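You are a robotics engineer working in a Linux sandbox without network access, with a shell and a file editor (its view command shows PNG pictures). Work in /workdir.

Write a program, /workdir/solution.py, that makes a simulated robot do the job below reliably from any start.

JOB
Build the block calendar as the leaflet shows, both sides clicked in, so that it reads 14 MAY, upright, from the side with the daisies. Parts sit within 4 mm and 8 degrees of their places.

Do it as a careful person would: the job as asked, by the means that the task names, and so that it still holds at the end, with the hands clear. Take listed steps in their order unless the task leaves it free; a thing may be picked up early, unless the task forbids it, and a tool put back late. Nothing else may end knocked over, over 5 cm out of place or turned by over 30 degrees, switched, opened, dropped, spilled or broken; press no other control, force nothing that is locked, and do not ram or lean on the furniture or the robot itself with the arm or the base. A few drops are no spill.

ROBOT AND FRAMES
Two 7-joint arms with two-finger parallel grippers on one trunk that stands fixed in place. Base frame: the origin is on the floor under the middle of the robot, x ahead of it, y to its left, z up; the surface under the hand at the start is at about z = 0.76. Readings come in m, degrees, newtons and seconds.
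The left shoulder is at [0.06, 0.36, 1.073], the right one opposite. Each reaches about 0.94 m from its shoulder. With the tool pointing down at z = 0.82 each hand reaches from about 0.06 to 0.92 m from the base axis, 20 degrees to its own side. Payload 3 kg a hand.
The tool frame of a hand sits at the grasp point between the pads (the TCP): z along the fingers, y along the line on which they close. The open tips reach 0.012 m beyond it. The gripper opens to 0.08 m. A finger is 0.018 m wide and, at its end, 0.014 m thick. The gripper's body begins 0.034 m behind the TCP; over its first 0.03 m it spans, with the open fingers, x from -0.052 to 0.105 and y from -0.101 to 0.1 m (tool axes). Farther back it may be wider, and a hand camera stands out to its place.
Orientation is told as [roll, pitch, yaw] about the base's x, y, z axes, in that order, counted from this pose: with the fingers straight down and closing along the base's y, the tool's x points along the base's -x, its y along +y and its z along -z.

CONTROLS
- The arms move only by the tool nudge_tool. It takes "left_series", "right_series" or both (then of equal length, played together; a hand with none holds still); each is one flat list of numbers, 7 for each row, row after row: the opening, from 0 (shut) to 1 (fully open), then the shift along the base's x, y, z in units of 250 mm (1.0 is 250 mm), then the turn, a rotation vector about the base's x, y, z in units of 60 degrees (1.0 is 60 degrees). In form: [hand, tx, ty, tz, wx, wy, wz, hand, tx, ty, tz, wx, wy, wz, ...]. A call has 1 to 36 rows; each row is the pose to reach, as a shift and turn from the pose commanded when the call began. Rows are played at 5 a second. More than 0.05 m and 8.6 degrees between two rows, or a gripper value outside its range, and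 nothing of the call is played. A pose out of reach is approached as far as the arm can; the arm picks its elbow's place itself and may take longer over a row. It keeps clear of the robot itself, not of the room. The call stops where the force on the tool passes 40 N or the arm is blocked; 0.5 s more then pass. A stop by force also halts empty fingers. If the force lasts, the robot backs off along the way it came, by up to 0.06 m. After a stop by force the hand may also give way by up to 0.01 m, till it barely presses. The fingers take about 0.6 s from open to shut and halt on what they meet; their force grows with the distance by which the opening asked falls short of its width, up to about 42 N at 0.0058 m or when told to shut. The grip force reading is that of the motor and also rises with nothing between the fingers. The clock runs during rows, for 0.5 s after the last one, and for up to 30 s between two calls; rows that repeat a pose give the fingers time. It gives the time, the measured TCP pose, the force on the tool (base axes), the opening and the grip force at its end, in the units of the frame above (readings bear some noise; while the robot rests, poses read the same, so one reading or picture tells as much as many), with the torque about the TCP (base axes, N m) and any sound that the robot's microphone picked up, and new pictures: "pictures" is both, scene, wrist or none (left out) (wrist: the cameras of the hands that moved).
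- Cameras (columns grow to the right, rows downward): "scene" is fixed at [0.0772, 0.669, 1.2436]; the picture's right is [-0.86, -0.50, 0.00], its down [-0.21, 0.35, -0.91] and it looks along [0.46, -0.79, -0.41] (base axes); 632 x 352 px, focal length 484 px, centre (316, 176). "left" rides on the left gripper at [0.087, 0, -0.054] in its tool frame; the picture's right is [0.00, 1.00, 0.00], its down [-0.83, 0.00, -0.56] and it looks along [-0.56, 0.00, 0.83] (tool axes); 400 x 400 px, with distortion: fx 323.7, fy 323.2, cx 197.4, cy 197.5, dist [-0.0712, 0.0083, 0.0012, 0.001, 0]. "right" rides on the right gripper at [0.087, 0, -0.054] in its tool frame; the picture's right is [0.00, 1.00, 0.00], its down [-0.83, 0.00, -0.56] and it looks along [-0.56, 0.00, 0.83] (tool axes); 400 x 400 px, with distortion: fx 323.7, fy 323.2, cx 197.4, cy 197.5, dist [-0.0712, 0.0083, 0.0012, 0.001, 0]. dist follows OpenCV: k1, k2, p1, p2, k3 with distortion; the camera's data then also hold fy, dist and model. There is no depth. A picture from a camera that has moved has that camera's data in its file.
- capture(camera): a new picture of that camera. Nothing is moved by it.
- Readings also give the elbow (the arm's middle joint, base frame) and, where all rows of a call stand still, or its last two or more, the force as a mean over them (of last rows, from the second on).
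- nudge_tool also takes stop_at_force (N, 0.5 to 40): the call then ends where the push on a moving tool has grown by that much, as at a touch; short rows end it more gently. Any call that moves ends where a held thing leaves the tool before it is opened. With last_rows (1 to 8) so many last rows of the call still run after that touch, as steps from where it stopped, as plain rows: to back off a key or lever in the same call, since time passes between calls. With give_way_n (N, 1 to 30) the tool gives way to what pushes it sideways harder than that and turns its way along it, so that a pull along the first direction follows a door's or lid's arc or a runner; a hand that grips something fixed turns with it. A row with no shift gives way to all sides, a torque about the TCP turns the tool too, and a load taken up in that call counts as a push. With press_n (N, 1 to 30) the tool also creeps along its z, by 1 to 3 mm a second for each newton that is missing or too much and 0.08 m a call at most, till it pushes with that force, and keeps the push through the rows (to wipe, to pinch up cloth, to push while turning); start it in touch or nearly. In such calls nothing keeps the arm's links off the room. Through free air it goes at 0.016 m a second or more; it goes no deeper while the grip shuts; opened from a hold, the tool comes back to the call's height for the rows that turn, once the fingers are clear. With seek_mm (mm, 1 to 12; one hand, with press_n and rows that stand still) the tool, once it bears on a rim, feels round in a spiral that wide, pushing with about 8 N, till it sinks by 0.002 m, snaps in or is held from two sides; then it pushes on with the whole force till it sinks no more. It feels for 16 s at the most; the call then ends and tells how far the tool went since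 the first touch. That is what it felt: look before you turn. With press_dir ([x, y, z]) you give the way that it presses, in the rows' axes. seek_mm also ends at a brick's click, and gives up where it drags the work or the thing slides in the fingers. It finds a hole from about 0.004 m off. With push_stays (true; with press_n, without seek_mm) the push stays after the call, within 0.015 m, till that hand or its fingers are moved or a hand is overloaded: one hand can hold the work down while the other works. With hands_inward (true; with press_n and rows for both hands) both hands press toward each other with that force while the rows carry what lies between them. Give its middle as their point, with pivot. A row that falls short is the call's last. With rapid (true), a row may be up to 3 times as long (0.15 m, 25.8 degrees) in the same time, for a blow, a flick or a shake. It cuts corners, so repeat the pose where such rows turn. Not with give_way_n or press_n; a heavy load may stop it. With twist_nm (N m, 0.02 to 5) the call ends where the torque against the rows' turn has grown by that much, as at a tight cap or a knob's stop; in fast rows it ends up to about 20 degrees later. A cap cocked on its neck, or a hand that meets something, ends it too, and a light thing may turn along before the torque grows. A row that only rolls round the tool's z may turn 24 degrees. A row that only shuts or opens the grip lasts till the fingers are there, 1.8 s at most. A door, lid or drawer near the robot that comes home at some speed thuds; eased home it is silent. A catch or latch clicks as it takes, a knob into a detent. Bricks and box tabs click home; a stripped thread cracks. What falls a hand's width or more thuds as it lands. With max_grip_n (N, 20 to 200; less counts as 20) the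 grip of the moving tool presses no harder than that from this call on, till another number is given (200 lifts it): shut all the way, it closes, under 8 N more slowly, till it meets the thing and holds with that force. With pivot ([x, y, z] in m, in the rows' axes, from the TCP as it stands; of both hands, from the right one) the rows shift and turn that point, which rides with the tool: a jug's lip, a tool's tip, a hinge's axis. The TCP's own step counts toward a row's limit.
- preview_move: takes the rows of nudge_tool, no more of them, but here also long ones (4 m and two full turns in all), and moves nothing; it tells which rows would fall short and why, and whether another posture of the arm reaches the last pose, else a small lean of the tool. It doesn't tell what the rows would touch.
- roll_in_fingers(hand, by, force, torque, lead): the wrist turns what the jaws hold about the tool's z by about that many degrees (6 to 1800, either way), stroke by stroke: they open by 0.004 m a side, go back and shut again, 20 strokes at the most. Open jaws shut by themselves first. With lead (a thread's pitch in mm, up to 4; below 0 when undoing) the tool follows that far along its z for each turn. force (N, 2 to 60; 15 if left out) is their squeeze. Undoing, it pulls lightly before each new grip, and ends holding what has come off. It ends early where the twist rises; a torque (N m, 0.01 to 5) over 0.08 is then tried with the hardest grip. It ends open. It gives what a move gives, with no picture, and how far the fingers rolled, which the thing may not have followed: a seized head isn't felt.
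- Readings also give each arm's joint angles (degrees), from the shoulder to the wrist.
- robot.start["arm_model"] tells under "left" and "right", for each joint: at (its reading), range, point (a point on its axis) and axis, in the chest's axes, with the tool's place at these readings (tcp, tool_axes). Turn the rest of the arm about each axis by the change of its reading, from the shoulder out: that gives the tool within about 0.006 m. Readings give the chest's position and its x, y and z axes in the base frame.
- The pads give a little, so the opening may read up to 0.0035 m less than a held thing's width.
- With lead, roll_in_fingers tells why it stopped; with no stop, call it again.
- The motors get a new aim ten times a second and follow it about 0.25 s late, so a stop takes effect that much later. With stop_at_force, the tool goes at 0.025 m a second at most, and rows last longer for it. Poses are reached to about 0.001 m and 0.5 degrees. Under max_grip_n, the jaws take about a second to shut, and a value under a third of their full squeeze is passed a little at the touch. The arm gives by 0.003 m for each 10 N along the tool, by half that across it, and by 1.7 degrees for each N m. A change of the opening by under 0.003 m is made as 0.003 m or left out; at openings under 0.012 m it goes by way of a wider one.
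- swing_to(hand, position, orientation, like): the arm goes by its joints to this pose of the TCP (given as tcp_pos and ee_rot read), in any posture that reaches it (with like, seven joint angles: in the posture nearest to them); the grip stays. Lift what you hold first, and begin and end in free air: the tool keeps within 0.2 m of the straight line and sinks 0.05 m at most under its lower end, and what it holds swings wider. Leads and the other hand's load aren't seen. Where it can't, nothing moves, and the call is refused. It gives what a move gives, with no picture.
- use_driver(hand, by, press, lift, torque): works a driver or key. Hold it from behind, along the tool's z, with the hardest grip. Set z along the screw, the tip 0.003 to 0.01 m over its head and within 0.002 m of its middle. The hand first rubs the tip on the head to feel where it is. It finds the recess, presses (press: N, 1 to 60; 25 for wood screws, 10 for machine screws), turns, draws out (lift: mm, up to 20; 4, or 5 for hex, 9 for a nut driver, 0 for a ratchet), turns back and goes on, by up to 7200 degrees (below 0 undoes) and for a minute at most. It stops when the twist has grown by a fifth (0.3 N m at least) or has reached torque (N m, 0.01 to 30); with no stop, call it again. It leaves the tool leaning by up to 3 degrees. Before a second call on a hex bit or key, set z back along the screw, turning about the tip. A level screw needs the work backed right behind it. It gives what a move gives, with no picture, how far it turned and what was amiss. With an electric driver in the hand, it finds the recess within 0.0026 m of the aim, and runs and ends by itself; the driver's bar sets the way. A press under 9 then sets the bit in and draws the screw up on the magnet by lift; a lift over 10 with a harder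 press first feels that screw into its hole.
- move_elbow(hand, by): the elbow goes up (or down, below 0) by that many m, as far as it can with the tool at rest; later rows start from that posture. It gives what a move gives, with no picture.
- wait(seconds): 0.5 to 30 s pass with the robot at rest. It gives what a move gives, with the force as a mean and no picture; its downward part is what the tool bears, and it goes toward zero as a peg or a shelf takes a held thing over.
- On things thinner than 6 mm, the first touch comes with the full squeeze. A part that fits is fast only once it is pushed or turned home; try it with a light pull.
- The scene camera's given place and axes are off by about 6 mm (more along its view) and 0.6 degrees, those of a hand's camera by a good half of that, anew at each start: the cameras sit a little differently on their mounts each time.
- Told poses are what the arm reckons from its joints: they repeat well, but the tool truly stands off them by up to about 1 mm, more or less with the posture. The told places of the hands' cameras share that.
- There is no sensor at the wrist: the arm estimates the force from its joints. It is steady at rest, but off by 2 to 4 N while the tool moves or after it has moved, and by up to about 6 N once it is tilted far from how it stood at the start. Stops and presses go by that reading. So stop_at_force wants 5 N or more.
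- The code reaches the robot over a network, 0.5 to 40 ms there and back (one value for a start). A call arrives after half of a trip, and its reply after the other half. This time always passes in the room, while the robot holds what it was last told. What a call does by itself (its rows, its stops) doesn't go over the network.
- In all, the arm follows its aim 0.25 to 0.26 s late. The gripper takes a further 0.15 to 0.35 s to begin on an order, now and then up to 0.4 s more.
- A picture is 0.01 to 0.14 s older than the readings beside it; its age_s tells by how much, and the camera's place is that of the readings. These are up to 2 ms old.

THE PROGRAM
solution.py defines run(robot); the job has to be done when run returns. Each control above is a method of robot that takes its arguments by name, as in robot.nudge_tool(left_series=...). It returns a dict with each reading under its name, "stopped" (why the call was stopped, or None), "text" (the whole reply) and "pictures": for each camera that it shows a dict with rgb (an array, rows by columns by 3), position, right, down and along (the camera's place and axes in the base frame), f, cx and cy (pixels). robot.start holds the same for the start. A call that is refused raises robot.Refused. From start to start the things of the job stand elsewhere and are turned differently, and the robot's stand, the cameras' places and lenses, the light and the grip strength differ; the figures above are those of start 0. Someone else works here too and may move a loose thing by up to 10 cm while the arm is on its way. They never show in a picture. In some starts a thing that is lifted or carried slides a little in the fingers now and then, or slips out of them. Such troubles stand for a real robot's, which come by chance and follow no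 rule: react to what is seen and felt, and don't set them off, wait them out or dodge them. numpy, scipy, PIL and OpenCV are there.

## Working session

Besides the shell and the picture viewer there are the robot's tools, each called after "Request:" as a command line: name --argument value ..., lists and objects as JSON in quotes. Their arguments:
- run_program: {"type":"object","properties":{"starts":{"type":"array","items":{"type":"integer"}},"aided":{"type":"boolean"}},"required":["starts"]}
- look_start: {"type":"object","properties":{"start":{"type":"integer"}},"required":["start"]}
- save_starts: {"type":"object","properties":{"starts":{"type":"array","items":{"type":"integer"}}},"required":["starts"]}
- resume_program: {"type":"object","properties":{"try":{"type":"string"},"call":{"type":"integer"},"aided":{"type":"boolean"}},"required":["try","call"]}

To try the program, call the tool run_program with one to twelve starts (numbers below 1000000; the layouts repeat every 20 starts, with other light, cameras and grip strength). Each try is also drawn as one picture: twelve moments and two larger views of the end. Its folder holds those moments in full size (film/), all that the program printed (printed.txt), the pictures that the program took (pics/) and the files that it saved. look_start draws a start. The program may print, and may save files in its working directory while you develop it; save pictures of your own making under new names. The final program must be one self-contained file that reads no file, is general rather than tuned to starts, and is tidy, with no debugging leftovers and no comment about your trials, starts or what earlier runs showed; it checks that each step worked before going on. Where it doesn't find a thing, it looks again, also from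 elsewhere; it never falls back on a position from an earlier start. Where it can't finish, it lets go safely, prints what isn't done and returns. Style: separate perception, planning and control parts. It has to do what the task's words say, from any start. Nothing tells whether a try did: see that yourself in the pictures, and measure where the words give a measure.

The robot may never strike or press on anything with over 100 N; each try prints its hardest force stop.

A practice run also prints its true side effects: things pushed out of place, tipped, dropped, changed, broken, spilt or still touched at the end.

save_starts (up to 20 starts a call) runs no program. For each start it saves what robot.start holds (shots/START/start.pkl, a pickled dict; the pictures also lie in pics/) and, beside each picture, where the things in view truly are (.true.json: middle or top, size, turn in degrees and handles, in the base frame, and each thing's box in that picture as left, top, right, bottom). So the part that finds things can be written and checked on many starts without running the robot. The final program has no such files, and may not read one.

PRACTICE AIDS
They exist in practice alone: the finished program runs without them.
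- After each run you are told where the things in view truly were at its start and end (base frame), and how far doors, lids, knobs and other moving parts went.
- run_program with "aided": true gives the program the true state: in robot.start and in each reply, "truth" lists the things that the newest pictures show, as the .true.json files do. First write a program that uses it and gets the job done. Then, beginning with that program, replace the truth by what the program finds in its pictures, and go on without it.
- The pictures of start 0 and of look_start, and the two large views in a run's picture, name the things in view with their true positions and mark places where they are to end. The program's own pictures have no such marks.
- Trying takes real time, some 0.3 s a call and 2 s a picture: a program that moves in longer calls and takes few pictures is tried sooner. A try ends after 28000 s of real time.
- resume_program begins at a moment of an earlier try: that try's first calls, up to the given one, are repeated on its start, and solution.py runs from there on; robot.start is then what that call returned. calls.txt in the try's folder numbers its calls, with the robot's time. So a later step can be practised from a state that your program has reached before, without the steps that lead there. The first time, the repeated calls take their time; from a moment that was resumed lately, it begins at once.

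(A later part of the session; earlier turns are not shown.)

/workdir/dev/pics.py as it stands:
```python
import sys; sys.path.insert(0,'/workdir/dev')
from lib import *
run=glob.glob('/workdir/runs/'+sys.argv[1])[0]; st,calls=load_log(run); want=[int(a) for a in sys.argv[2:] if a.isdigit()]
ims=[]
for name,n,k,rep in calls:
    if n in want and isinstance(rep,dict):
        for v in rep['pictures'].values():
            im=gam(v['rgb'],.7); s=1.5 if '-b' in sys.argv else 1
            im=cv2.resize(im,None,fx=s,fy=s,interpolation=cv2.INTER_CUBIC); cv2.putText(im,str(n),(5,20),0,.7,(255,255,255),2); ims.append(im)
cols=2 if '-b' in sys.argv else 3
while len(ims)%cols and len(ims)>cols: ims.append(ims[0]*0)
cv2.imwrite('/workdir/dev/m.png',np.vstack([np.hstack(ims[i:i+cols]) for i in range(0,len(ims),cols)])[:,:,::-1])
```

```bash
cd /workdir && cat src/00_head.py src/60_job.py
```

```text
"""Builds the block calendar so that it reads 14 MAY from the side with the daisies.

Geometry    poses, the parts' shapes and their places in the calendar
Perception  finds the parts by colour and fits their edges in the hand cameras' pictures
Planning    chooses hands, grasps, viewpoints and paths that are in reach and clear
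Control     moves the arms, grips and presses
Job         the leaflet's steps in order, each one checked before the next

Lengths are in metres and angles in degrees. A pose is a 4 x 4 matrix in the base frame.
"""
import collections
import contextlib
import copy
import functools
import itertools

import cv2
import numpy as np
from scipy.spatial import KDTree
from scipy.spatial.transform import Rotation

MM = 0.001
EX, EY, EZ = np.eye(3)


# ======================================================================================
# Job
# ======================================================================================

class Builder:
    """Does the leaflet's steps in order, and takes up again whatever didn't come off."""

    ROUNDS = 60
    SETBACKS = 12

    def __init__(self, robot):
        self.cell = Cell(robot)
        self.clicked = set()
        self.corner_seen = False
        self.loosenings = []
        self.mishaps = collections.defaultdict(list)
        self.setbacks = collections.Counter()

    @property
    def scene(self):
        return self.cell.scene

    def missing(self):
        return [part for part in STEPS if self.scene is None or part not in self.scene.built]

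    def build(self):
        self.cell.survey()
        for _ in range(self.ROUNDS):
            part = next(iter(self.missing()), None)
            try:
                self.free_hands()
                if part is not None:
                    self.advance(part)
                elif self.inspect():
                    return
            except Setback as setback:
                print(f"Trying again: {setback}.")
                self.setbacks[part] += 1
                if self.setbacks[part] > self.SETBACKS:
                    raise
        raise Setback("it takes too many goes")

    def sits(self, part, distance=2.5 * MM, angle=4.0):
        twist = self.scene.misplacement(part)
        return (np.linalg.norm(twist[:3]) < distance
                and np.degrees(np.linalg.norm(twist[3:])) < angle)

    def advance(self, part):
        """Looks at the part and does the one thing that brings it nearer to its place."""
        cell, scene = self.cell, self.scene
        cell.locate(part)
        if cell.calendar_strayed:
            cell.locate_calendar()
            cell.locate(part)
        if self.sits(part) and (part.shape is not SIDE or part in self.clicked):
            scene.built.append(part)
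            print(f"The {part.name} is in its place.")
        elif part in self.clicked:
            shift = (scene.poses[part] - scene.place(part))[:3, 3] * (1, 1, 0)
            scene.move_plinth(shifted(scene.poses[PLINTH], shift))
            cell.calendar_strayed = True
            raise Setback(f"the plinth has shifted with the {part.name}")
        elif (plan := plan_push(part, scene, cell.hands)) is not None:
            self.push(part, plan)
        elif (other := in_the_way(part, scene, cell.hands)) is not None:
            cell.locate(other)
            self.transfer(other, self.planner(other).aside())
        else:
            self.transfer(part, self.planner(part).onward())

    def planner(self, part):
        return TransferPlanner(part, self.scene, self.cell.hands, self.mishaps[part])

    def transfer(self, part, options):
        if not options:
            self.make_room(part)
            return
        hand, grasp, width, target, final = options[0]
        attempt = (hand, self.scene.poses[part] @ grasp)
        try:
            self.grip(hand, part, grasp, width)
            if not (final and part.shape is SIDE and self.sits(part, 5 * MM, 6.0)
                    and self.click(hand, hand.tool)):
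                self.carry(hand, target, final)
            self.let_go(hand)
        except Setback:
            self.mishaps[part].append(attempt)
            raise

    def make_room(self, part):
        """Sees to a part that no hand can take on its way.

        The other side will do as well for the first slot. The hands may have more room than is
        assumed. Failing that, the part is slid free, or at least looked at from another side.
        """
        cell, scene = self.cell, self.scene
        if part is RIGHT_SIDE and LEFT_SIDE in scene.poses and self.planner(LEFT_SIDE).onward():
            scene.poses[part], scene.poses[LEFT_SIDE] = scene.poses[LEFT_SIDE], scene.poses[part]
            return
        if not self.corner_seen:
            self.corner_seen = True
            cell.locate_gift_box()
            return
        self.mishaps[part].clear()
        plan = plan_loosening(part, scene, cell.hands, self.loosenings)
        if plan is None:
            self.corner_seen = scene.gift_box is not None
            cell.locate(part, views=2)
            raise Setback(f"there is no way to move the {part.name}")
        self.loosenings.append(plan)
        self.push(part, plan)
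        raise Setback(f"the {part.name} had to be slid free")

    def grip(self, hand, part, grasp, width):
        cell, scene = self.cell, self.scene
        planned = scene.poses[part]
        cell.move(hand, way_in(planned @ grasp)[0])
        picture = hand.look()
        if part not in cell.observe([picture], part):
            raise Setback(f"the {part.name} isn't where it was")
        cell.reads(part, [picture])
        distance, angle = distance_and_angle(planned, scene.poses[part])
        if distance > 8 * MM or angle > 8:
            raise Setback(f"the {part.name} isn't where it was")
        tool = scene.poses[part] @ grasp
        gap = widest_gap(tool, width, scene.obstacles([part]))
        if gap is None:
            raise Setback(f"there is no room for the fingers at the {part.name}")

        hand.set_gap(gap)
        if hand.feel(*way_in(tool)[1:]):
            hand.back_off()
            raise Setback(f"the hand touched something above the {part.name}")
        hand.set_gap(width - SQUEEZE if width > 3 * SQUEEZE else 0)
        if not -3.5 * MM < hand.gap - width < 1.5 * MM:
            hand.set_gap(max(gap, hand.gap + SLACK))
            hand.back_off()
            raise Setback(f"the fingers didn't close on the {part.name}")
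        hand.load = Load(part, inverse(grasp), width)
        hand.clicked = False

    def measure_load(self, hand):
        """Sees how the part sits in the fingers. Returns the parts that the picture shows."""
        cell, scene, part = self.cell, self.scene, hand.load.part
        hand.check_hold()
        picture = hand.look()
        sighting = track_load(part, picture.tool @ hand.load.pose, picture, scene)
        if sighting.support < SEEN:
            return set()
        hand.load = hand.load._replace(pose=inverse(picture.tool) @ sighting.pose)
        return {part, *cell.observe([picture])}

    def carry(self, hand, target, final):
        """Lifts the gripped part and brings it down at the target."""
        cell, scene, part = self.cell, self.scene, hand.load.part
        hand.rise(lift_over(part, scene.poses[part], scene.things([part])))
        hand.check_hold()
        looked = False
        for _ in range(5):
            lift = lift_over(part, target, scene.things([part])) * EZ
            cell.move(hand, shifted(target @ inverse(hand.load.pose), lift))
            seen = self.measure_load(hand)
            if part not in seen:
                raise Setback(f"the {part.name} doesn't sit in the fingers as it should")
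            if final and PLINTH not in seen and (cell.calendar_strayed or not looked):
                cell.locate_calendar()
                looked, target = True, least_turned(scene.set_downs(part), target)
                continue
            if final:
                target = least_turned(scene.set_downs(part), target)
            tool = target @ inverse(hand.load.pose)
            if not fits(hand, tool, hand.load.width + SLACK, scene.obstacles([part])):
                raise Setback(f"the hand has no room to set the {part.name} down")
            if distance_and_angle(hand.aim, shifted(tool, lift)) > (6 * MM, 0):
                continue
            if self.lower(hand, tool, lift, final):
                return
            hand.rise(lift[2])
            looked = False
        raise Setback(f"the {part.name} doesn't go down into its place")

    def lower(self, hand, tool, lift, final):
        """Brings the held part down. Tells whether it arrived."""
        part, rightward = hand.load.part, self.scene.poses[PLINTH][:3, 0]
        way = way_down(part, tool @ hand.load.pose, lift[2], self.scene, final)
        hand.feel(*(shifted(tool, x * rightward + z * EZ) for x, z in way), stride=3.5 * MM)
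        hand.check_hold()
        if part.shape is SIDE or (part is ROOF and final):
            self.find_slot(hand, tool)
        if hand.height_over(tool) > 5 * MM:
            return False
        # A side that is held by its edges or from aside would slide in the fingers under a press.
        backed = hand.load.width < 10 * MM and lean_of(tool) < 25
        if final and part.shape is SIDE and (backed or hand.clicked):
            return self.click(hand, tool)
        return True

    @staticmethod
    def find_slot(hand, tool):
        """Feels about for the way in, for as long as a tab stands on the rim of its slot."""
        def on_rim():
            return 5 * MM < hand.height_over(tool) < 15 * MM

        along_pads = unit(np.cross(EZ, tool[:3, 1]))
        steps = np.array([1.2 * along_pads, np.cross(along_pads, EZ)]) * MM
        tries = [(0, 0), (1, 0), (-1, 0), (0, 1), (0, -1), (2, 0), (-2, 0),
                 (1, 1), (-1, 1), (-1, -1), (1, -1), (0, 2), (0, -2)]
        for shift in tries @ steps if hand.load.part.shape is SIDE else ():
            if shift.any() and on_rim():
                goal, raised = shifted(tool, shift), shifted(hand.aim, 2 * MM * EZ)
                hand.glide(raised, shifted(goal, (raised - goal)[2, 3] * EZ))
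                hand.feel(goal, stride=2 * MM)
            if on_rim():
                hand.press(12)
        if on_rim():
            hand.seek()

    def click(self, hand, tool):
        """Presses the held side home in its slot. Tells whether it was heard to click.

        One that is all the way down and still doesn't click is taken to be upside down.
        """
        part = hand.load.part
        for force in (27, 36):
            if hand.height_over(tool) > -12 * MM and not hand.clicked:
                hand.press(force)
        if hand.clicked:
            self.clicked.add(part)
        elif abs(hand.height_over(tool)) < 3.5 * MM:
            self.let_go(hand)
            self.scene.drop(part, self.scene.poses[part] @ OTHER_END_UP)
            raise Setback(f"the {part.name} doesn't click in")
        return hand.clicked

    def let_go(self, hand):
        part, scene = hand.load.part, self.scene
        scene.poses[part] = scene.settled(part, hand.tool @ hand.load.pose)
        gap = widest_gap(hand.aim, hand.load.width, scene.obstacles([part]))
        hand.set_gap(gap or hand.load.width + SLACK)
        hand.load = None
        hand.back_off()
        hand.set_gap(WIDEST_GAP)

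    def push(self, part, plan):
        """Makes one stroke with the fingers against the part."""
        cell, scene, hand = self.cell, self.scene, plan.hand
        cell.move(hand, way_in(plan.start)[0])
        if self.contradicts(hand.look(), part):
            raise Setback(f"the {part.name} isn't where it was")
        hand.set_gap(plan.gap)
        touched = hand.feel(*way_in(plan.start)[1:])
        if not touched:
            hand.feel(plan.end, force=10, stride=3 * MM)
            hand.glide(shifted(hand.aim, 2 * MM * unit((plan.start - plan.end)[:3, 3])))
            scene.poses[part] = plan.result
        hand.back_off()
        hand.set_gap(WIDEST_GAP)
        if touched:
            raise Setback(f"the hand touched something beside the {part.name}")

    def contradicts(self, picture, part):
        """Tells whether the picture shows the calendar or the part other than they were seen."""
        cell, scene = self.cell, self.scene
        before = {thing: scene.poses[thing] for thing in (PLINTH, part)}
        cell.observe([picture], part)
        return cell.calendar_strayed or any(
            thing not in scene.poses or distance_and_angle(frame, scene.poses[thing])[0] > 3 * MM
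            for thing, frame in before.items())

    def inspect(self):
        """Looks the finished calendar over from the daisies. What is amiss is to be done again."""
        cell, scene = self.cell, self.scene
        pictures, amiss = [], []
        for angle in (0, 35, -35):
            pictures.append(cell.look_at_front(angle))
            if PLINTH not in cell.observe(pictures[-1:]):
                cell.locate_calendar()
                pictures = []
                continue
            amiss = [part for part in ON_SHOW if self.looks_wrong(part, pictures)]
            if not amiss:
                return True
        if amiss:
            scene.built = STEPS[:STEPS.index(amiss[0])]
            scene.read.difference_update(amiss)
        raise Setback("the calendar doesn't look as the leaflet shows")

    def looks_wrong(self, part, pictures):
        """Tells whether the pictures show that the part is gone, is off its place or misreads."""
        scene = self.scene
        sighting = track(part, scene.poses[part], pictures, scene)
        if sighting.in_view > 0.2 and sighting.colour < 0.3:
            return True
        if sighting.merit > SEEN:
            scene.poses[part] = sighting.pose
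        blockers = view_blockers(scene, [part])
        evidence = sum(mark_evidence(part.shape, scene.poses[part], mark, picture, blockers)
                       for mark in part.marks[:1] for picture in pictures)
        return evidence < 0 or not self.sits(part, 3.5 * MM, 6.0)

    def free_hands(self):
        """Sets down what a hand still holds, or notes that it is gone."""
        for hand in self.cell.hands:
            if hand.load and not hand.lost_load:
                self.put_down(hand)
            if hand.load:
                self.scene.drop(hand.load.part, hand.tool @ hand.load.pose)
                hand.load = None
            if hand.opening < WIDEST_GAP:
                hand.set_gap(WIDEST_GAP)

    def put_down(self, hand):
        """Sets the held part down on the board, or by feel right below if there is no way."""
        scene, part = self.scene, hand.load.part
        scene.poses[part] = hand.aim @ hand.load.pose
        for target in plan_put_down(hand, scene):
            try:
                self.cell.move(hand, shifted(target @ inverse(hand.load.pose), HOVER * EZ))
            except Setback:
                hand.check_hold()
                continue
            self.measure_load(hand)
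            tool = target @ inverse(hand.load.pose)
            if fits(hand, tool, hand.load.width + SLACK, scene.obstacles([part])):
                break
        else:
            tool = pose((*hand.aim[:2, 3], scene.floor + FINGER_REACH), hand.aim[:3, :3])
        hand.feel(tool)
        self.let_go(hand)

    def finish(self):
        """Leaves both hands empty and out of the way."""
        for _ in range(3 * (self.scene is not None)):
            try:
                self.free_hands()
                for hand in (self.cell.active, self.cell.other(self.cell.active)):
                    self.cell.park(hand)
                return
            except Setback as setback:
                print(f"Clearing the hands again: {setback}.")


def run(robot):
    builder = Builder(robot)
    try:
        builder.build()
        print("The calendar is built and reads 14 MAY.")
    except Setback as setback:
        print(f"Not finished, as {setback}. Not in place: "
              + ", ".join(part.name for part in builder.missing()) + ".")
    finally:
        builder.finish()
```

```bash
cd /workdir && cat src/50_cell.py src/24_find.py
```

```text
class Cell:
    """Both hands and the scene: gets a hand somewhere safely and keeps the scene up to date."""

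    CLOSE_UP = (0.15, 0.19)

    def __init__(self, robot):
        self.hands = [Hand(robot, "left"), Hand(robot, "right")]
        self.first_pictures = [hand.picture(robot.start["pictures"][hand.name])
                               for hand in self.hands]
        self.scene = None
        self.active = self.hands[0]
        self.calendar_strayed = False

    def other(self, hand):
        return self.hands[1 - self.hands.index(hand)]

    def obstacles(self, hand):
        return self.scene.obstacles([hand.load.part] if hand.load else [])

    def route(self, hand, goal):
        other = self.other(hand)
        obstacles = Boxes.union([self.obstacles(hand), other.body().moved(other.aim)])
        for margin in (15 * MM, 7 * MM, 2 * MM):
            waypoints = plan_route(hand.kinematics, hand.aim, goal, hand.body(), obstacles, margin)
            if waypoints is not None:
                return waypoints
        raise Setback(f"the {hand.name} hand has no clear way")

    def park(self, hand):
        home = tool_pose((0.42, 0.52 * hand.side, 1.05), 0)
        if distance_and_angle(hand.aim, home)[0] > 0.02:
            hand.travel(self.route(hand, home))

    def move(self, hand, goal):
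        self.park(self.other(hand))
        self.active = hand
        if hand.wound_up and not hand.load:
            self.park(hand)
            hand.unwind()
        hand.travel(self.route(hand, goal))

    def look_at(self, points, distances=CLOSE_UP, hands=None, earlier=(), without=(),
                facing=None):
        """A picture that shows as much of the points as it can, unlike the earlier pictures."""
        scene, target, options = self.scene, np.mean(points, axis=0), []
        loaded = [hand for hand in self.hands if hand.load]
        blockers = view_blockers(scene, [*without, *(hand.load.part for hand in loaded)])
        for hand in hands or loaded or self.hands:
            frames = viewpoints(hand, target, distances, self.obstacles(hand))
            if (hand is self.active and not earlier and not hand.load
                    and aims_at(hand, target, max(distances))):
                frames = np.concatenate([frames, hand.aim[None]])
            cameras = frames @ hand.camera_on_tool
            unseen = np.array([unseen_share(hand, frame, points, blockers) for frame in frames])
            costs = effort(hand, frames) + 25 * unseen
            if hand is not self.active:
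                costs += 30 if earlier else 4
            if facing is not None:
                costs += 60 * (cameras[:, :3, 2] @ facing)
            for picture in earlier:
                costs += 40 * np.maximum(cameras[:, :3, 2] @ picture.camera[:3, 2] - 0.75, 0)
            options += zip(costs, itertools.repeat(hand), frames)
        for _, hand, frame in sorted(options, key=lambda option: option[0])[:8]:
            try:
                if distance_and_angle(frame, hand.aim) > (1 * MM, 0):
                    self.move(hand, frame)
                return hand.look()
            except Setback:
                if hand.reply["stopped"]:
                    raise
        raise Setback("no hand gets a view")

    def look_at_front(self, angle):
        """A picture that shows the calendar's date and month, from that far round to a side."""
        plinth = self.scene.poses[PLINTH]
        faces = np.array([(x, -13, z) for x in (-34, 0, 34) for z in (3, 20, 44)]) * MM
        return self.look_at(apply(plinth, faces), facing=turn(EZ, angle) @ -plinth[:3, 1])

    def find_board(self):
        pictures = list(self.first_pictures)
        for ahead in (0.58, 0.7, 0.47):
            for hand in self.hands:
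                hand.travel([hand.aim, tool_pose((ahead, 0.2 * hand.side, 1.14), 0, 18)])
                pictures.append(hand.look())
            board = find_board(pictures)
            if board is not None:
                self.scene = Scene(board)
                return
        raise Setback("the work board isn't in sight")

    def scan(self, hand, shift=0, stations=(0.21, 0.04)):
        """Pictures from above on the hand's side, that far out from the board's middle."""
        spots = [(-hand.side * station, shift, 0) for station in stations]
        return [self.look_at(apply(self.scene.board, [spot]), (0.3, 0.34), [hand])
                for spot in spots]

    def calibrate(self, hand, floor_doubt):
        """Finds the plinth and, from views all round it, how the hand's camera sits."""
        scene = self.scene
        for _ in range(3):
            overview = self.scan(hand)
            sighting = search(PLINTH, overview, scene)
            if sighting.merit < SEEN:
                overview = self.scan(hand, 0.04) + self.scan(self.other(hand), 0.04)
                sighting = search(PLINTH, overview, scene)
            if sighting.merit < SEEN:
                continue
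            scene.poses[PLINTH] = sighting.pose
            pictures = []
            for view in calibration_views(hand, sighting.pose[:3, 3], scene.obstacles()):
                self.move(hand, view)
                pictures.append(hand.look())
            scene.poses[PLINTH] = facing_right(sighting.pose, pictures, scene)
            plinth = hand.mount.calibrate(pictures, scene, floor_doubt)
            if plinth is not None:
                scene.poses[PLINTH] = plinth
                floor = plinth[2, 3] - BASE.depth(np.eye(3))
                scene.move_board(shifted(scene.board, (floor - scene.floor) * EZ))
                return overview
        raise Setback("the plinth isn't seen well enough")

    def survey(self):
        """Finds the board, sets up both cameras and notes where the parts lie."""
        self.find_board()
        scene = self.scene
        for side, seat in zip((RIGHT_SIDE, LEFT_SIDE), RACK_SEATS):
            scene.poses[side] = scene.rack @ seat
            scene.read.add(side)
        pictures = self.calibrate(self.hands[0], 1 * MM) + self.calibrate(self.hands[1], 0.2 * MM)
        board = fit_edges(BOARD, scene.board, pictures, spread((4, 4, 0.1), (0.01, 0.01, 0.5)),
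                          view_blockers(scene, []))
        scene.move_board(pose((*board.pose[:2, 3], scene.floor), levelled(board.pose[:3, :3])))
        seen = self.observe(pictures)
        for part in STEPS:
            if part.shape is not SIDE and not (part in seen and seen[part].merit > PLAIN):
                with contextlib.suppress(Setback):
                    self.locate(part)

    def observe(self, pictures, wanted=None):
        """Brings the scene up to date with the pictures. Returns the sightings by part."""
        scene, seen = self.scene, {}
        held = {hand.load.part: hand.tool @ hand.load.pose for hand in self.hands if hand.load}
        scene.poses.update(held)
        calendar = track_calendar(scene.poses[PLINTH], pictures, scene)
        if calendar.support > 0.62 and calendar.firmness > 0.45 and calendar.length > 25:
            scene.move_plinth(calendar.pose)
            seen[PLINTH] = calendar
            self.calendar_strayed = False
        elif (calendar.support < SEEN or calendar.firmness < 0.35) and calendar.length > 40:
            self.calendar_strayed = True
        for part in reversed(STEPS):
            if part in held or (part is not wanted and (part in scene.built or part.shape is SIDE)):
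                continue
            sighting = self._follow(part, pictures, part is wanted)
            if sighting.merit > SEEN:
                seen[part] = sighting
        return seen

    def _follow(self, part, pictures, wanted):
        """Looks for the part where it was, and elsewhere in the pictures if it isn't there."""
        scene, known = self.scene, part in self.scene.poses
        sought, nearby = wanted and part not in scene.built, known and not wanted
        sighting = track(part, scene.poses[part], pictures, scene) if known else Sighting(None)
        if sighting.merit < (SHARP if sought else SEEN):
            found = search(part, pictures, scene, 0.13 if nearby else np.inf)
            if found.merit > (CLEAR if nearby else SEEN) and found.rank > sighting.rank + 0.1:
                level = track(part, found.pose, pictures, scene)
                sighting = level if level.rank > found.rank - 0.05 else found
        if sought and sighting.merit < CLEAR:
            patch = find_patch(part, pictures, scene)
            gone = sighting.pose is None or (sighting.in_view > 0.7 and sighting.colour < 0.25)
            if patch is None and gone:
                scene.forget(part)
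            elif patch is not None and (gone or not explains(sighting, part, patch, pictures)):
                scene.note(part, patch)
                return Sighting(None)
        if sighting.merit > SEEN and (not nearby or sighting.in_view > 0.8):
            scene.note(part, sighting.pose)
        return sighting

    def hunt(self, part):
        """Looks for a lost part: first where it was, then all over, on ever fainter leads."""
        scene, lead = self.scene, Sighting(None)
        looks = [(functools.partial(self.scan, hand, shift, (0.04, 0.21, 0.42)), enough)
                 for shift in (0, 0.07, -0.07)
                 for hand, enough in ((self.active, SEEN), (self.other(self.active), FAINT))]
        if part in scene.last_seen:
            below = [(*scene.last_seen[part][:2, 3], scene.floor)]
            looks.insert(0, (lambda: [self.look_at(below, (0.24, 0.3))], 0.4))
        for look, enough in looks:
            with contextlib.suppress(Setback):
                pictures = look()
                if part not in self.observe(pictures, part):
                    lead = best_of([lead, search(part, pictures, scene)])
            if part not in scene.poses and lead.merit > enough:
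                scene.note(part, lead.pose)
            if part in scene.poses:
                scene.leads[part] = scene.poses[part][:3, 3]
                return
        scene.false_leads[part].clear()
        raise Setback(f"the {part.name} isn't in sight")

    def locate(self, part, views=1):
        """Looks at the part from close by until its pose, and what it reads, are sure."""
        scene, pictures, facing = self.scene, [], None
        for _ in range(9):
            if part not in scene.poses:
                self.hunt(part)
                pictures, facing = [], None
            try:
                pictures.append(self.look_at(apply(scene.poses[part], part.shape.corners),
                                             earlier=pictures, without=[part], facing=facing))
                if not self._sure_of(part, pictures) or len(pictures) < views:
                    facing = None
                elif self.reads(part, pictures) or facing is not None:
                    scene.leads.pop(part, None)
                    scene.false_leads[part].clear()
                    return
                elif part.shape is SIDE:
                    broad = scene.poses[part][:3, 0]
                    facing = -broad * np.sign(broad @ pictures[-1].camera[:3, 2])
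            except Setback:
                scene.forget(part)
        raise Setback(f"the {part.name} isn't seen well enough")

    def _sure_of(self, part, pictures):
        """One picture will do for a part that plainly lies level; else it takes two or three."""
        scene, before = self.scene, self.scene.poses[part]
        sighting = self.observe(pictures[-1:], part).get(part)
        if part not in scene.poses:
            return False
        plain = sighting and sighting.merit > PLAIN and scene.is_settled(part, sighting.pose)
        if distance_and_angle(before, scene.poses[part])[0] > (0.02 if plain else 0.06):
            pictures.clear()
            return False
        if plain or len(pictures) < 2:
            return plain
        sighting = search_tumbled(part, scene.poses[part], pictures[-3:], scene)
        if sighting.merit > SEEN:
            scene.note(part, sighting.pose)
        elif len(pictures) > 2:
            scene.forget(part)
        return sighting.merit > SEEN

    def reads(self, part, pictures):
        """Sets the part's pose by its marks or tabs. Tells whether it is known which is which."""
        scene, before, known = self.scene, self.scene.poses[part], part in self.scene.read
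        if part.marks:
            frame, lead = read_marks(part, before, pictures, view_blockers(scene, [part]))
        elif part.shape is SIDE and not known:
            frame, lead = read_ends(part, before, pictures[-3:], scene)
        else:
            return True
        surprise = known and distance_and_angle(frame, before)[1] > 10
        if lead > READ[part.shape] * (2 if surprise else 1):
            scene.poses[part] = frame
            scene.read.add(part)
        elif lead > READ[part.shape]:
            scene.read.discard(part)
        return part in scene.read

    def locate_gift_box(self):
        """Looks behind the board's right corner, so that the hands may come closer there."""
        scene, pictures = self.scene, []
        corner = apply(scene.board, [(BOARD_SIZE[0] / 2 + 0.04, BOARD_SIZE[1] / 2 + 0.06, 0.04)])
        for _ in range(2):
            pictures.append(self.look_at(corner, (0.26, 0.32), earlier=pictures))
        sighting = search_gift_box(pictures, scene)
        if sighting.merit > 0.4:
            scene.gift_box = sighting.pose

    def locate_calendar(self):
        """Looks at the calendar, and for it if it has been moved."""
        scene, pictures, before = self.scene, [], self.scene.poses[PLINTH]
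        for distances in ((0.2, 0.3), (0.2, 0.3), (0.3, 0.38), (0.2, 0.3), (0.2, 0.3)):
            pictures.append(self.look_at(apply(scene.poses[PLINTH], BASE.corners), distances,
                                         earlier=pictures, without=[PLINTH] + scene.built))
            if PLINTH in self.observe(pictures[-1:]):
                return
            sighting = search_calendar(pictures[-1], scene)
            if sighting.merit > 0.35 and sighting.length > 25:
                scene.move_plinth(sighting.pose)
                pictures = []
        scene.move_plinth(before)
        raise Setback("the calendar isn't seen well enough")


FAINT, SEEN, PLAIN, CLEAR, SHARP = 0.25, 0.5, 0.68, 0.75, 0.85
READ = {BAR: 0.2, CUBE: 0.35, SIDE: 2.5}


def view_blockers(scene, without):
    blockers = [scene.things(without, "solids"), LEAFLET.moved(scene.board)]
    if scene.gift_box is not None:
        blockers.append(GIFT_BOX.shape.blocks.moved(scene.gift_box))
    return Boxes.union(blockers)


def best_of(sightings):
    return max(sightings, key=lambda sighting: sighting.rank, default=Sighting(None))


def refine(part, guess, pictures, scene, uncertainty, reach=14):
    """The part as the pictures show it near the guess."""
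    blockers = view_blockers(scene, [part])
    sighting = fit_edges(part.shape, guess, pictures, uncertainty, blockers, reach)
    sighting.pose = scene.between_sides(part, sighting.pose)
    sighting.colour, sighting.in_view = colour_share(part, sighting.pose, pictures, blockers)
    return sighting


def track(part, guess, pictures, scene):
    """The part near the guess: at rest and level where that fits, else however it stands."""
    def at_rest(frame):
        return refine(part, scene.settled(part, frame), pictures, scene,
                      spread((3, 3, 0.4), (0.3, 0.3, 4)))

    level = at_rest(guess)
    # A bar's long edges fit anywhere along it, and its letters can pass for an end.
    if part.shape is BAR and level.in_view > 0.9:
        slid = best_of(at_rest(level.pose @ pose(shift * MM * EX)) for shift in (-7, 7))
        if slid.rank > level.rank and slid.colour > level.colour + 0.03:
            level = slid
    if level.support > (PLAIN if scene.is_settled(part, guess) else SHARP):
        return level
    free = refine(part, guess, pictures, scene, spread(3, 6))
    distance, angle = distance_and_angle(level.pose, free.pose)
    doubt = 0.25 if distance < 3.5 * MM and angle < 5 else 0.12
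    return level if level.merit > free.merit - doubt else free


def facing_right(plinth, pictures, scene):
    """The plinth's pose or the opposite one, whichever has the rail where the pictures show it."""
    return max((plinth, about_face(plinth)), key=lambda guess: sum(
        refine(PLINTH, guess, [picture], scene, spread(5, (1, 1, 2)), 24).support
        for picture in pictures))


def built_up(scene):
    """What is built on the plinth, as boxes in its frame."""
    return Boxes.union(part.shape.solids.moved(part.place) for part in scene.built)


def track_calendar(guess, pictures, scene, doubt=(3, 2)):
    """The plinth near the guess, fitted together with the sides that are clicked in."""
    sides = [part for part in scene.built if part.shape is SIDE]
    whole = copy.copy(BASE)
    whole.edges = np.concatenate([apply(part.place, part.shape.edges) for part in [PLINTH] + sides])
    whole.solids = Boxes.union([BASE.solids, built_up(scene)])
    blockers, (shift, spin) = view_blockers(scene, [PLINTH] + scene.built), doubt
    sighting = fit_edges(whole, scene.settled(PLINTH, guess), pictures,
                         spread((shift, shift, 0.5), (0.2, 0.2, spin)), blockers, 6 * shift)
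    blockers = Boxes.union([blockers, built_up(scene).moved(sighting.pose)])
    sighting.colour = colour_share(PLINTH, sighting.pose, pictures, blockers)[0]
    sighting.in_view = sighting.length / 60
    return sighting


def search_calendar(picture, scene):
    """The best sighting of the calendar, wherever it stands in the picture."""
    guesses = level_candidates(PLINTH, scene.floor, picture, scene.on_board,
                               scene.things([PLINTH] + scene.built), built_up(scene))
    return best_of(track_calendar(guess, [picture], scene, (5, 4))
                   for guess in guesses + [scene.poses[PLINTH]])


def search_gift_box(pictures, scene):
    """The best sighting of the gift box on the table behind the board."""
    return best_of(refine(GIFT_BOX, guess, pictures, scene, spread((8, 8, 1), (0.2, 0.2, 4)), 24)
                   for picture in pictures for guess in level_candidates(
                       GIFT_BOX, scene.floor - BOARD_SIZE[2], picture,
                       lambda points: ~scene.on_board(points), scene.things()))


def track_load(part, guess, picture, scene):
    """The held part. Between the pads it is apt to slide down or to turn, and hardly else."""
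    across = picture.tool[:3, 1]
    lever = guess[:3, 3] - apply(picture.tool, 5 * MM * EZ)
    sink, swing = np.append(-EZ * MM, (0, 0, 0)), np.radians([*np.cross(across, lever), *across])
    lopsided = min(0.1 + abs(np.cross(lever, EZ) @ across) / (20 * MM), 1.0)
    play = spread((1.3, 0.6, 0.2), (0.4, 0.1, 0.4), picture.tool[:3, :3])
    near = refine(part, guess, [picture], scene,
                  np.column_stack([play, 0.6 * sink, lopsided * swing]), 18)
    if near.support > SHARP and distance_and_angle(guess, near.pose)[0] < 3.5 * MM:
        return near
    loose = np.column_stack([1.5 * play, 3 * sink, 5 * lopsided * swing])
    tries = [refine(part, twisted(guess, depth * sink + angle * swing), [picture], scene, loose, 28)
             for angle in (0, 12, -12) for depth in (0, 5, 10)]

    def credit(sighting):
        turned = distance_and_angle(guess, sighting.pose)[1] > 4 * lopsided + 1
        risen = sighting.pose[2, 3] > guess[2, 3] + 1.5 * MM
        return sighting.support + 0.08 * (int(sighting is near) - int(turned) - int(risen))

    return max(tries + [near], key=credit)


def read_ends(part, frame, pictures, scene):
    """Turns a side's fitted pose so that its longer tab is where the pictures show it.

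    Returns that pose and its lead: how many pieces of edge fewer it leaves unexplained.
    """
    def unexplained(sighting):
        return sighting.length * (1 - sighting.support) if sighting.length else 99.0

    kept, turned = (min((refine(part, way @ pose(shift * MM * EZ), pictures, scene,
                                spread(1.5, 2), 10) for shift in (0, 3, -3)), key=unexplained)
                    for way in (frame, frame @ OTHER_END_UP))
    lead = unexplained(kept) - unexplained(turned)
    return (turned.pose if lead > 0 else frame), abs(lead)


def sobered(picture, part, scene):
    """A copy in which the part's colour counts for less where it might be there without it.

    That is on the fingers, the rack, the leaflet, things of a like colour and off the board.
    """
    alike = [part.colour] + [other for colour, other, _ in LOOKALIKES if colour == part.colour]
    unlike = [other for other in scene.poses if other is part or other.colour not in alike]
    decoys = Boxes.union([view_blockers(scene, unlike), picture.fingers]).grown(2 * MM)
    columns, rows = np.meshgrid(*(np.arange(1.5, size, 4) for size in picture.size))
    ends = picture.on_plane(np.column_stack([columns.ravel(), rows.ravel()]), scene.floor + 3 * MM)
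    doubtful = decoys.hide(ends, picture.camera[:3, 3]) | ~scene.on_board(ends)
    limit = cv2.erode(np.float32(1 - 0.5 * doubtful.reshape(rows.shape)), np.ones((3, 3)))
    sober = copy.copy(picture)
    sober.edginess = picture.edginess
    sober.likeness = {part.colour: np.minimum(picture.likeness[part.colour],
                                              cv2.resize(limit, picture.size))}
    return sober


def suspicion(part, frame, picture, sober):
    """What speaks against a pose: its colour goes on past its outline, or would be there anyway."""
    covered, spilt, _ = rough_fits(part, frame[None], sober)
    return 0.25 * spilt[0] + 0.4 * (rough_fits(part, frame[None], picture)[0] - covered)[0]


def find_patch(part, pictures, scene):
    """A rough pose at the largest patch of the part's colour that nothing else explains."""
    best, largest = None, 150 * MM ** 2
    for picture in pictures:
        mask = np.uint8(sobered(picture, part, scene).likeness[part.colour] > 0.6)
        _, _, stats, middles = cv2.connectedComponentsWithStats(
            cv2.morphologyEx(mask, cv2.MORPH_OPEN, np.ones((5, 5), np.uint8)))
        spots = picture.on_plane(middles[1:], scene.floor + 15 * MM)
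        scales = picture.homogeneous(spots)[:, 2] / picture.lens[0, 0]
        for spot, area in zip(spots, stats[1:, cv2.CC_STAT_AREA] * scales ** 2):
            if area > largest and scene.untried(part, spot[None])[0]:
                best, largest = pose(spot, part.shape.stance), area
    return best


def explains(sighting, part, patch, pictures):
    """Tells whether the sighted part is at the patch, or above it in the line of sight."""
    body = part.shape.blocks.moved(sighting.pose).grown(3 * MM)
    in_line = any(body.hide(patch[None, :3, 3], picture.camera[:3, 3])[0] for picture in pictures)
    return (distance_and_angle(patch, sighting.pose)[0] < part.shape.radius
            or (in_line and sighting.merit > FAINT))


def search(part, pictures, scene, radius=np.inf):
    """The best sighting of the part resting within the radius of where it was last seen."""
    last = scene.poses.get(part, scene.last_seen.get(part))
    slack = max(picture.mount.slack for picture in pictures) / MM
    uncertainty = spread((2 + slack, 2 + slack, slack), (2, 2, 6))
    others = scene.things([part])
    sightings = [refine(part, socket, pictures, scene, uncertainty)
                 for socket in scene.sockets(part)]

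    def strayed(points):
        return 0.0 if last is None else np.linalg.norm((points - last[:3, 3])[..., :2], axis=-1)

    def allowed(covers, points):
        return covers(points) & (strayed(points) < radius) & scene.untried(part, points)

    for picture in pictures:
        sober = sobered(picture, part, scene)
        same_hand = [other for other in pictures if other.mount is picture.mount]
        for floor, covers in scene.floors(part):
            odd = floor > scene.floor and (last is None or not scene.over_plinth(last[:3, 3]))
            for guess in level_candidates(part, floor, sober, functools.partial(allowed, covers),
                                          others):
                sighting = refine(part, guess, same_hand, scene, uncertainty)
                sighting.doubt = (suspicion(part, sighting.pose, picture, sober) + 0.12 * odd
                                  + 0.5 * max(strayed(guess[:3, 3]) - 0.12, 0))
                sightings.append(sighting)
    return best_of(sighting for sighting in sightings if sighting.merit > FAINT)


def search_tumbled(part, guess, pictures, scene):
    """The part about where the guess is, however it leans, from pictures of different sides."""
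    blockers = view_blockers(scene, [part])
    sober = [sobered(picture, part, scene) for picture in pictures]

    def judged(sighting):
        gaps = part.shape.solids.clearance(sighting.pose, blockers)[0]
        corners = apply(sighting.pose, part.shape.corners)
        propped = (gaps < 3 * MM or scene.is_settled(part, sighting.pose)
                   or 0 < scene.on_board(corners).mean() < 1)
        sighting.doubt = 0.25 * (gaps < -3 * MM or not propped) + 0.8 * np.mean(
            [suspicion(part, sighting.pose, *pair) for pair in zip(pictures, sober)])
        return sighting

    guesses = tumbled_candidates(part, guess[:3, 3], scene.floor - BOARD_SIZE[2], sober,
                                 Boxes.union([blockers, BOARD.blocks.moved(scene.board)]))
    if part.shape is SIDE:
        guesses += [frame @ OTHER_END_UP for frame in guesses]
    best = best_of(judged(refine(part, frame, pictures, scene, spread(3, 6)))
                   for frame in guesses + [guess] + scene.sockets(part))
    best, plain = (judged(track(part, frame, pictures, scene)) for frame in (best.pose, guess))
    return plain if plain.rank > best.rank - 0.08 else best
```

```bash
cd /workdir && python3 dev/pics.py '055_start227' 64 66 69 84 86 89
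```

```text
(no output)
```

View /workdir/dev/m.png

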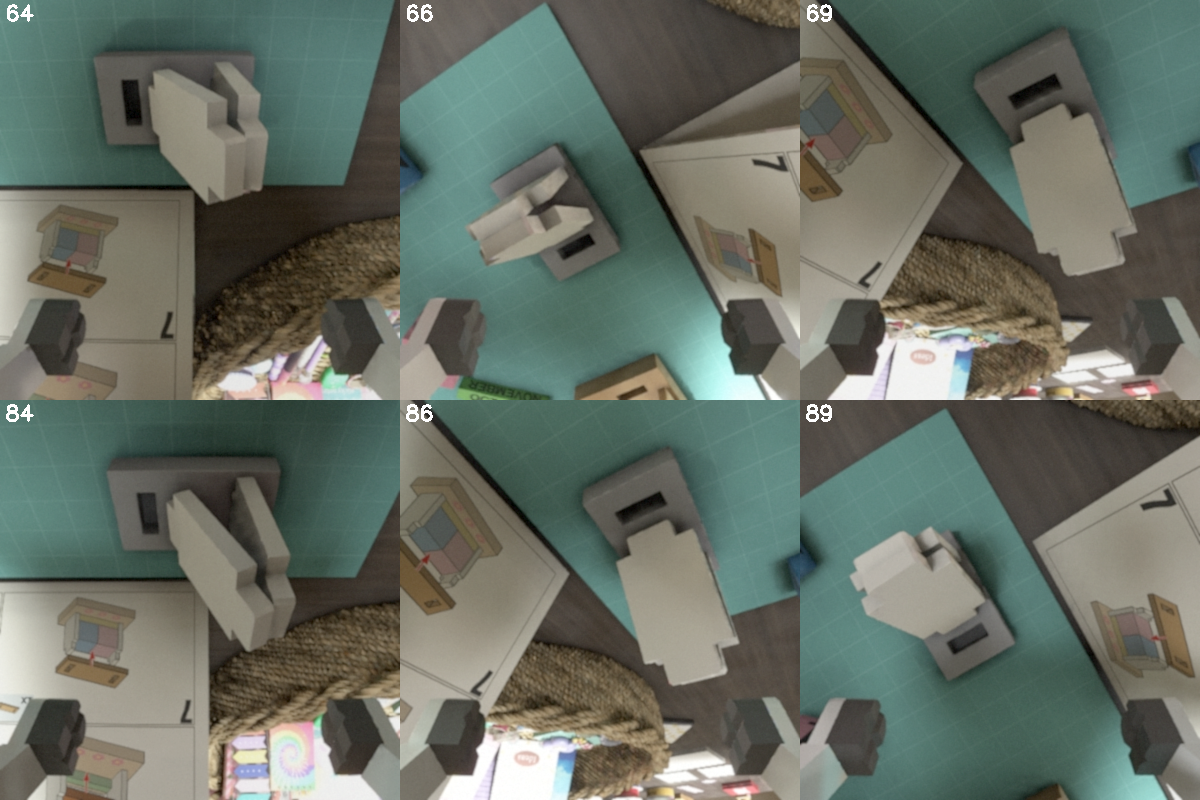

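```bash
cd /workdir && ls runs | tail -30 && cat src/15_parts.py
```

```text
051_start179
051_start180
051_start181
051_start182
052_start181
053_start181
054_start183
054_start184
054_start185
054_start186
054_start187
054_start188
054_start189
054_start190
054_start196
054_start201
054_start202
054_start211
055_start220
055_start223
055_start224
055_start225
055_start227
055_start228
055_start232
055_start233
055_start234
055_start235
055_start237
055_start239


def slotted_shape(blocks, slots, edges=None):
    """A shape whose first block has two slots, given as spans, side by side along x."""
    x0, x1, y0, y1, z0, z1 = blocks[0]
    left, right = slots
    solids = [(x0, x1, y0, left[2], z0, z1), (x0, x1, left[3], y1, z0, z1),
              (x0, left[0], y0, y1, z0, z1), (left[1], right[0], y0, y1, z0, z1),
              (right[1], x1, y0, y1, z0, z1)] + blocks[1:]
    return Shape(blocks, edges, solids)


def roof_shape():
    slab = (-58, 58, -25, 25, -5, 5)
    slots = [(x - 4.6, x + 4.6, -12.6, 12.6, -5, 5) for x in (-SIDE_X, SIDE_X)]
    edges = [edge for block in [slab] + slots for edge in block_edges(block)]
    return slotted_shape([slab], slots, edges)


def plinth_shape():
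    """The plinth with the rail at its back. Its lowest edges lie in shade."""
    rail = (-37.5, 37.5, 27.5, 33.8, 0, 12)
    slots = [(x - 4.4, x + 4.4, -4.35, 20.35, -10.5, 0) for x in (-SIDE_X, SIDE_X)]
    edges = block_edges((-58, 58, -38, 38, -15, 0)) + block_edges(rail)[4:]
    edges += [edge for slot in slots for edge in block_edges(slot)[4:8]]
    return slotted_shape([(-58, 58, -38, 38, -16, 0), rail], slots, edges)


def side_shape():
    """A side with its short tab below and its long, bevelled tab above."""
    half = [(12, -37.5), (12, -27.5), (21, -27.5), (21, 27.5), (12, 27.5), (12, 39.3), (10.8, 40.5)]
    outline = half + [(-y, z) for y, z in reversed(half)]
    return Shape([(-4.1, 4.1, -21, 21, -27.5, 27.5), (-4.1, 4.1, -12, 12, -37.5, 40.5)],
                 prism_edges(outline, 0, -4.1, 4.1))


class Part:
    """A thing with a shape and a colour.

    place: where it belongs, in millimetres from the middle of the plinth's top
    marks: what is printed on its faces as (glyph, outward normal, the glyph's up)
    Seen from the daisies, a part in its place has x to the right, y to the back and z up.
    """

    def __init__(self, name, shape, colour, place=(0, 0, 0), marks=()):
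        self.name, self.shape, self.colour, self.marks = name, shape, colour, marks
        self.place = pose(np.array(place) * MM)

    def variants(self, frame):
        """All poses that serve as well as this one."""
        return [frame] if self.marks else [frame @ same for same in self.shape.symmetries]

    def nearest_variant(self, frame, other):
        return least_turned(self.variants(frame), other)


def cube_marks(front, right, back, left, top):
    return [(front, -EY, EZ), (right, EX, EZ), (back, EY, EZ), (left, -EX, EZ), (top, EZ, EY)]


SIDE_X = 42.9
SIDE, SLAB, BASE = side_shape(), roof_shape(), plinth_shape()
OTHER_END_UP = pose(3 * MM * EZ, turn(EX, 180))
BAR = Shape([(-38, 38, -6.25, 6.25, -6.25, 6.25)], rounding=0.4)
CUBE = Shape([(-19, 19, -19, 19, -19, 19)], rounding=0.9)

PLINTH = Part("plinth", BASE, "wood")
LEFT_SIDE = Part("left side", SIDE, "cream", (-SIDE_X, 8, 27.5))
RIGHT_SIDE = Part("right side", SIDE, "cream", (SIDE_X, 8, 27.5))
GREEN_BAR = Part("green bar", BAR, "green", (0, 20.9, 6.25))
ORANGE_BAR = Part("orange bar", BAR, "orange", (0, 8.3, 6.25))
YELLOW_BAR = Part("yellow bar", BAR, "yellow", (0, -4.3, 6.25),
                  [("MAY", -EY, EZ), ("JUNE", EZ, EY), ("JULY", EY, EZ)])
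PINK_CUBE = Part("pink cube", CUBE, "pink", (-19.4, 8, 31.5), cube_marks(*"16720"))
BLUE_CUBE = Part("blue cube", CUBE, "blue", (19.4, 8, 31.5), cube_marks(*"40123"))
ROOF = Part("roof", SLAB, "wood", (0, 8, 60))
# A bar fits between the sides with under a millimetre to spare. So it is laid askew, with one
# end just behind their front edges and up against one side; a push swings the other end in.
ENTRANCE, HALF_WAY_ACROSS = -13 * MM, 38.8 * MM
BAR_DOORSTEPS = [pose(np.array([0, -24, 6.25]) * MM, turn(EZ, angle)) for angle in (-15, 15)]
PUSH_LANE = Boxes.between([(-18, 18, -110, -38, -2, 60)])
LEVELS = np.array([0, 12.5, 55]) * MM
STEPS = [RIGHT_SIDE, LEFT_SIDE, GREEN_BAR, ORANGE_BAR, YELLOW_BAR, PINK_CUBE, BLUE_CUBE, ROOF]
ON_SHOW = STEPS[4:]

# The work board has its origin in the middle of its top, x to the right and y to the back.
# The rack that holds the sides is a part of it, and the leaflet leans behind its back edge.
TABLE_HEIGHT = 0.76
BOARD_SIZE = np.array([620, 260, 6]) * MM
BOARD = Shape([(-310, 310, -130, 130, -6, 0)])
RACK = slotted_shape([(-38, 38, -25, 25, -14, 0)],
                     [(x - 4.4, x + 4.4, -12.35, 12.35, -10.5, 0) for x in (-23, 23)])
RACK_ON_BOARD = pose(np.array([-200, 70, 14]) * MM)
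RACK_SEATS = [pose(np.array([x, 0, 27.5]) * MM) for x in (23, -23)]
LEAFLET = Boxes.between([(-211, 211, 0, 60, 0, 298)]).moved(
    pose(np.array([0, 134, -6]) * MM, turn(EX, -26.8)))
GIFT_BOX = Part("gift box", Shape([(-65.5, 65.5, -65.5, 65.5, -97, -26),
                                   (-69.5, 69.5, -69.5, 69.5, -26, 0)]), "purple")
BOW = Boxes.between([(-50, 50, -50, 50, 0, 28)])

# The hand in the tool's frame: palm, the block opposite the camera, camera, strut and wrist.
TOOL_DOWN = np.diag([-1.0, 1.0, -1.0])
FINGER_REACH = 12 * MM
FINGER_THICKNESS = 14 * MM
WIDEST_GAP = 80 * MM
HAND_BODY = Boxes.between([
    (-20, 20, -101, 101, -44, -34), (-22.5, 22.5, -102, 102, -55, -44),
    (-24.5, 24.5, -103, 103, -65, -55), (-27, 27, -103, 103, -76, -65),
    (-32, 32, -104, 104, -110, -76), (-52, -29, -16, 16, -80, -44.5),
    (78, 106, -15, 15, -64, -46), (76, 113, -15, 15, -85, -57), (30, 78, -6, 6, -102, -74),
    (-48, 48, -88, 88, -140, -106), (-55, 55, -55, 55, -290, -140)])


def finger_boxes(gap):
    """Both fingers at an opening; the tips' corners are rounded."""
    inner = gap / 2 / MM
    finger = [(6, 0, 14, 8, 12), (9, 0, 14, -7, 10), (10.5, 4, 20, -18, -7),
              (11, 10, 26, -34, -18)]
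    return Boxes.between([(-half, half, side * (inner + y0), side * (inner + y1), z0, z1)
                          for side in (-1, 1) for half, y0, y1, z0, z1 in finger])


def hand_boxes(gap):
    return Boxes.union([HAND_BODY, finger_boxes(gap)])


def over(shape, frame, points):
    """Tells for each point whether it is over the shape's first block."""
    return (np.abs(apply(inverse(frame), points)[..., :2]) < shape.half[:2]).all(-1)


class Scene:
    """What is known about the things on the table.

    read: the parts of which it is known which face or end is which
    leads: where a lost part seemed to be from afar, until a closer look bears that out
    """

    def __init__(self, board):
        self.board = board
        self.gift_box = None
        self.poses = {}
        self.built = []
        self.read = set()
        self.last_seen = {}
        self.leads = {}
        self.false_leads = collections.defaultdict(list)

    @property
    def floor(self):
        return self.board[2, 3]

    @property
    def rack(self):
        return self.board @ RACK_ON_BOARD

    def on_board(self, points):
        return over(BOARD, self.board, points)

    def over_plinth(self, points):
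        return over(BASE, self.poses[PLINTH], points)

    def floors(self, part):
        """The levels on which the part can lie: each one's height and a test for points over it."""
        def beside_board(points):
            x, y = apply(inverse(self.board), points)[..., :2].T
            return (x > -0.6) & (x < 0.47) & (y > -0.13) & (y < 0.17) & ~self.on_board(points)

        def over_rack(points):
            return over(RACK, self.rack, points)

        def over_bare_board(points):
            return self.on_board(points) & ~over_rack(points) & ~self.over_plinth(points)

        if part is PLINTH:
            return [(self.floor, self.on_board)]
        levels = self.poses[PLINTH][2, 3] + LEVELS[:2 + bool(self.built)]
        return ([(self.floor - BOARD_SIZE[2], beside_board), (self.floor, over_bare_board),
                 (self.rack[2, 3], over_rack)] + [(level, self.over_plinth) for level in levels]
                + [self.top_of(other) for other in STEPS
                   if other is not part and other in self.poses and other not in self.built])

    def top_of(self, part):
        """The height of the part's top and a test for points over it."""
        frame = self.poses[part]
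        height = apply(frame, part.shape.corners)[:, 2].max()
        blocks = part.shape.blocks.moved(frame)
        return height, lambda points: blocks.distances(
            np.atleast_2d(points) * (1, 1, 0) + height * EZ).min(1) < 3 * MM

    def sockets(self, part):
        """The poses in which a side sits in a free slot, or the roof on the sides' tabs."""
        if part.shape is not SIDE:
            return [self.place(ROOF)] if part is ROOF and LEFT_SIDE in self.built else []
        slots = [*self.rack @ np.array(RACK_SEATS), self.place(LEFT_SIDE), self.place(RIGHT_SIDE)]
        twin = self.poses.get(LEFT_SIDE if part is RIGHT_SIDE else RIGHT_SIDE)
        return [slot for slot in slots if twin is None or distance_and_angle(slot, twin)[0] > 0.02]

    def settled(self, part, frame):
        """The nearest pose in which the part rests level on what may be under it."""
        rotation, floors = levelled(frame[:3, :3]), self.floors(part)
        heights = [height for height, covers in floors if covers(frame[:3, 3])] or floors[0][:1]
        centres = [height + part.shape.depth(rotation) for height in heights]
        if part.shape is SIDE and abs(rotation[2, 2]) > 0.5:
            centres = [slot[2, 3] + 2 * MM * (rotation[2, 2] < 0) for slot in self.sockets(part)
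                       if np.linalg.norm((slot - frame)[:2, 3]) < 8 * MM] or centres
        return pose((*frame[:2, 3], min(centres, key=lambda z: abs(z - frame[2, 3]))), rotation)

    def is_settled(self, part, frame):
        distance, angle = distance_and_angle(frame, self.settled(part, frame))
        return distance < 1.5 * MM and angle < 2

    def between_sides(self, part, frame):
        """The pose, moved across by the little that keeps the part out of the two sides."""
        if part.shape in (BAR, CUBE) and LEFT_SIDE in self.built:
            x, y, z = apply(inverse(self.poses[PLINTH]) @ frame, part.shape.corners).T
            excess = max(x.max() - HALF_WAY_ACROSS, 0) + min(x.min() + HALF_WAY_ACROSS, 0)
            most = 14 * MM if y.min() > ENTRANCE else 4 * MM
            if abs(excess) < most and ENTRANCE < y.mean() < 30 * MM and z.max() < LEVELS[2]:
                return shifted(frame, -excess * self.poses[PLINTH][:3, 0])
        return frame

    def misplacement(self, part):
        """How far the part is off its place: a twist in the calendar's axes."""
        local = inverse(self.poses[PLINTH]) @ self.poses[part]
        return twist_between(part.nearest_variant(part.place, local), local)

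    def place(self, part):
        return self.poses[PLINTH] @ part.place

    def set_downs(self, part):
        """The poses in which the part may be let go; a bar is pushed in from there."""
        return [variant for spot in (BAR_DOORSTEPS if part.shape is BAR else [part.place])
                for variant in part.variants(self.poses[PLINTH] @ spot)]

    def note(self, part, frame):
        """Notes the part's pose. Which face is which stays known unless it has moved far."""
        if part in self.poses:
            frame = least_turned(frame @ part.shape.symmetries, self.poses[part])
            distance, angle = distance_and_angle(self.poses[part], frame)
            if distance > 15 * MM or angle > 20:
                self.read.discard(part)
        self.poses[part] = frame

    def drop(self, part, frame):
        """Notes that the part has fallen from there; it is first looked for right below."""
        self.poses[part] = self.settled(part, frame)
        self.read.discard(part)

    def forget(self, part):
        """Notes that the part isn't where it was thought to be."""
        if part in self.leads:
            self.false_leads[part].append(self.leads.pop(part))
        elif part in self.poses:
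            self.last_seen[part] = self.poses[part]
        self.poses.pop(part, None)
        self.read.discard(part)

    def untried(self, part, points):
        """Tells for each point whether it is away from the leads that came to nothing."""
        tried = np.reshape(self.false_leads[part], (-1, 1, 3))
        return (np.linalg.norm((points - tried)[..., :2], axis=2) > 0.025).all(0)

    def move_board(self, frame):
        """Notes the board's pose; the sides in its rack go along."""
        for part in (LEFT_SIDE, RIGHT_SIDE):
            self.poses[part] = frame @ inverse(self.board) @ self.poses[part]
        self.board = frame

    def move_plinth(self, frame):
        """Notes the plinth's pose; what is built on it goes along."""
        for part in self.built:
            self.poses[part] = frame @ inverse(self.poses[PLINTH]) @ self.poses[part]
        self.poses[PLINTH] = frame

    def things(self, without=(), field="blocks"):
        """The rack and the loose things."""
        return Boxes.union([getattr(RACK, field).moved(self.rack)]
                           + [getattr(part.shape, field).moved(frame)
                              for part, frame in self.poses.items() if part not in without])

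    def surroundings(self):
        """The table, the board, the leaflet and room for whatever stands behind the board."""
        zones = [(-900, 900, -145, 900, -60, -6), (-900, -211, 160, 900, -6, 130),
                 (211, 900, 155 if self.gift_box is None else 280, 900, -6, 130)]
        fixed = Boxes.union([BOARD.blocks, LEAFLET, Boxes.between(zones)]).moved(self.board)
        if self.gift_box is None:
            return fixed
        return Boxes.union([fixed, Boxes.union([GIFT_BOX.shape.blocks, BOW]).moved(self.gift_box)])

    def obstacles(self, without=()):
        return Boxes.union([self.surroundings(), self.things(without)])

    def calendar_before(self, part):
        """The room that the calendar will take up when the part's turn comes."""
        return Boxes.union(other.shape.blocks.moved(self.place(other))
                           for other in STEPS[:STEPS.index(part)])
```

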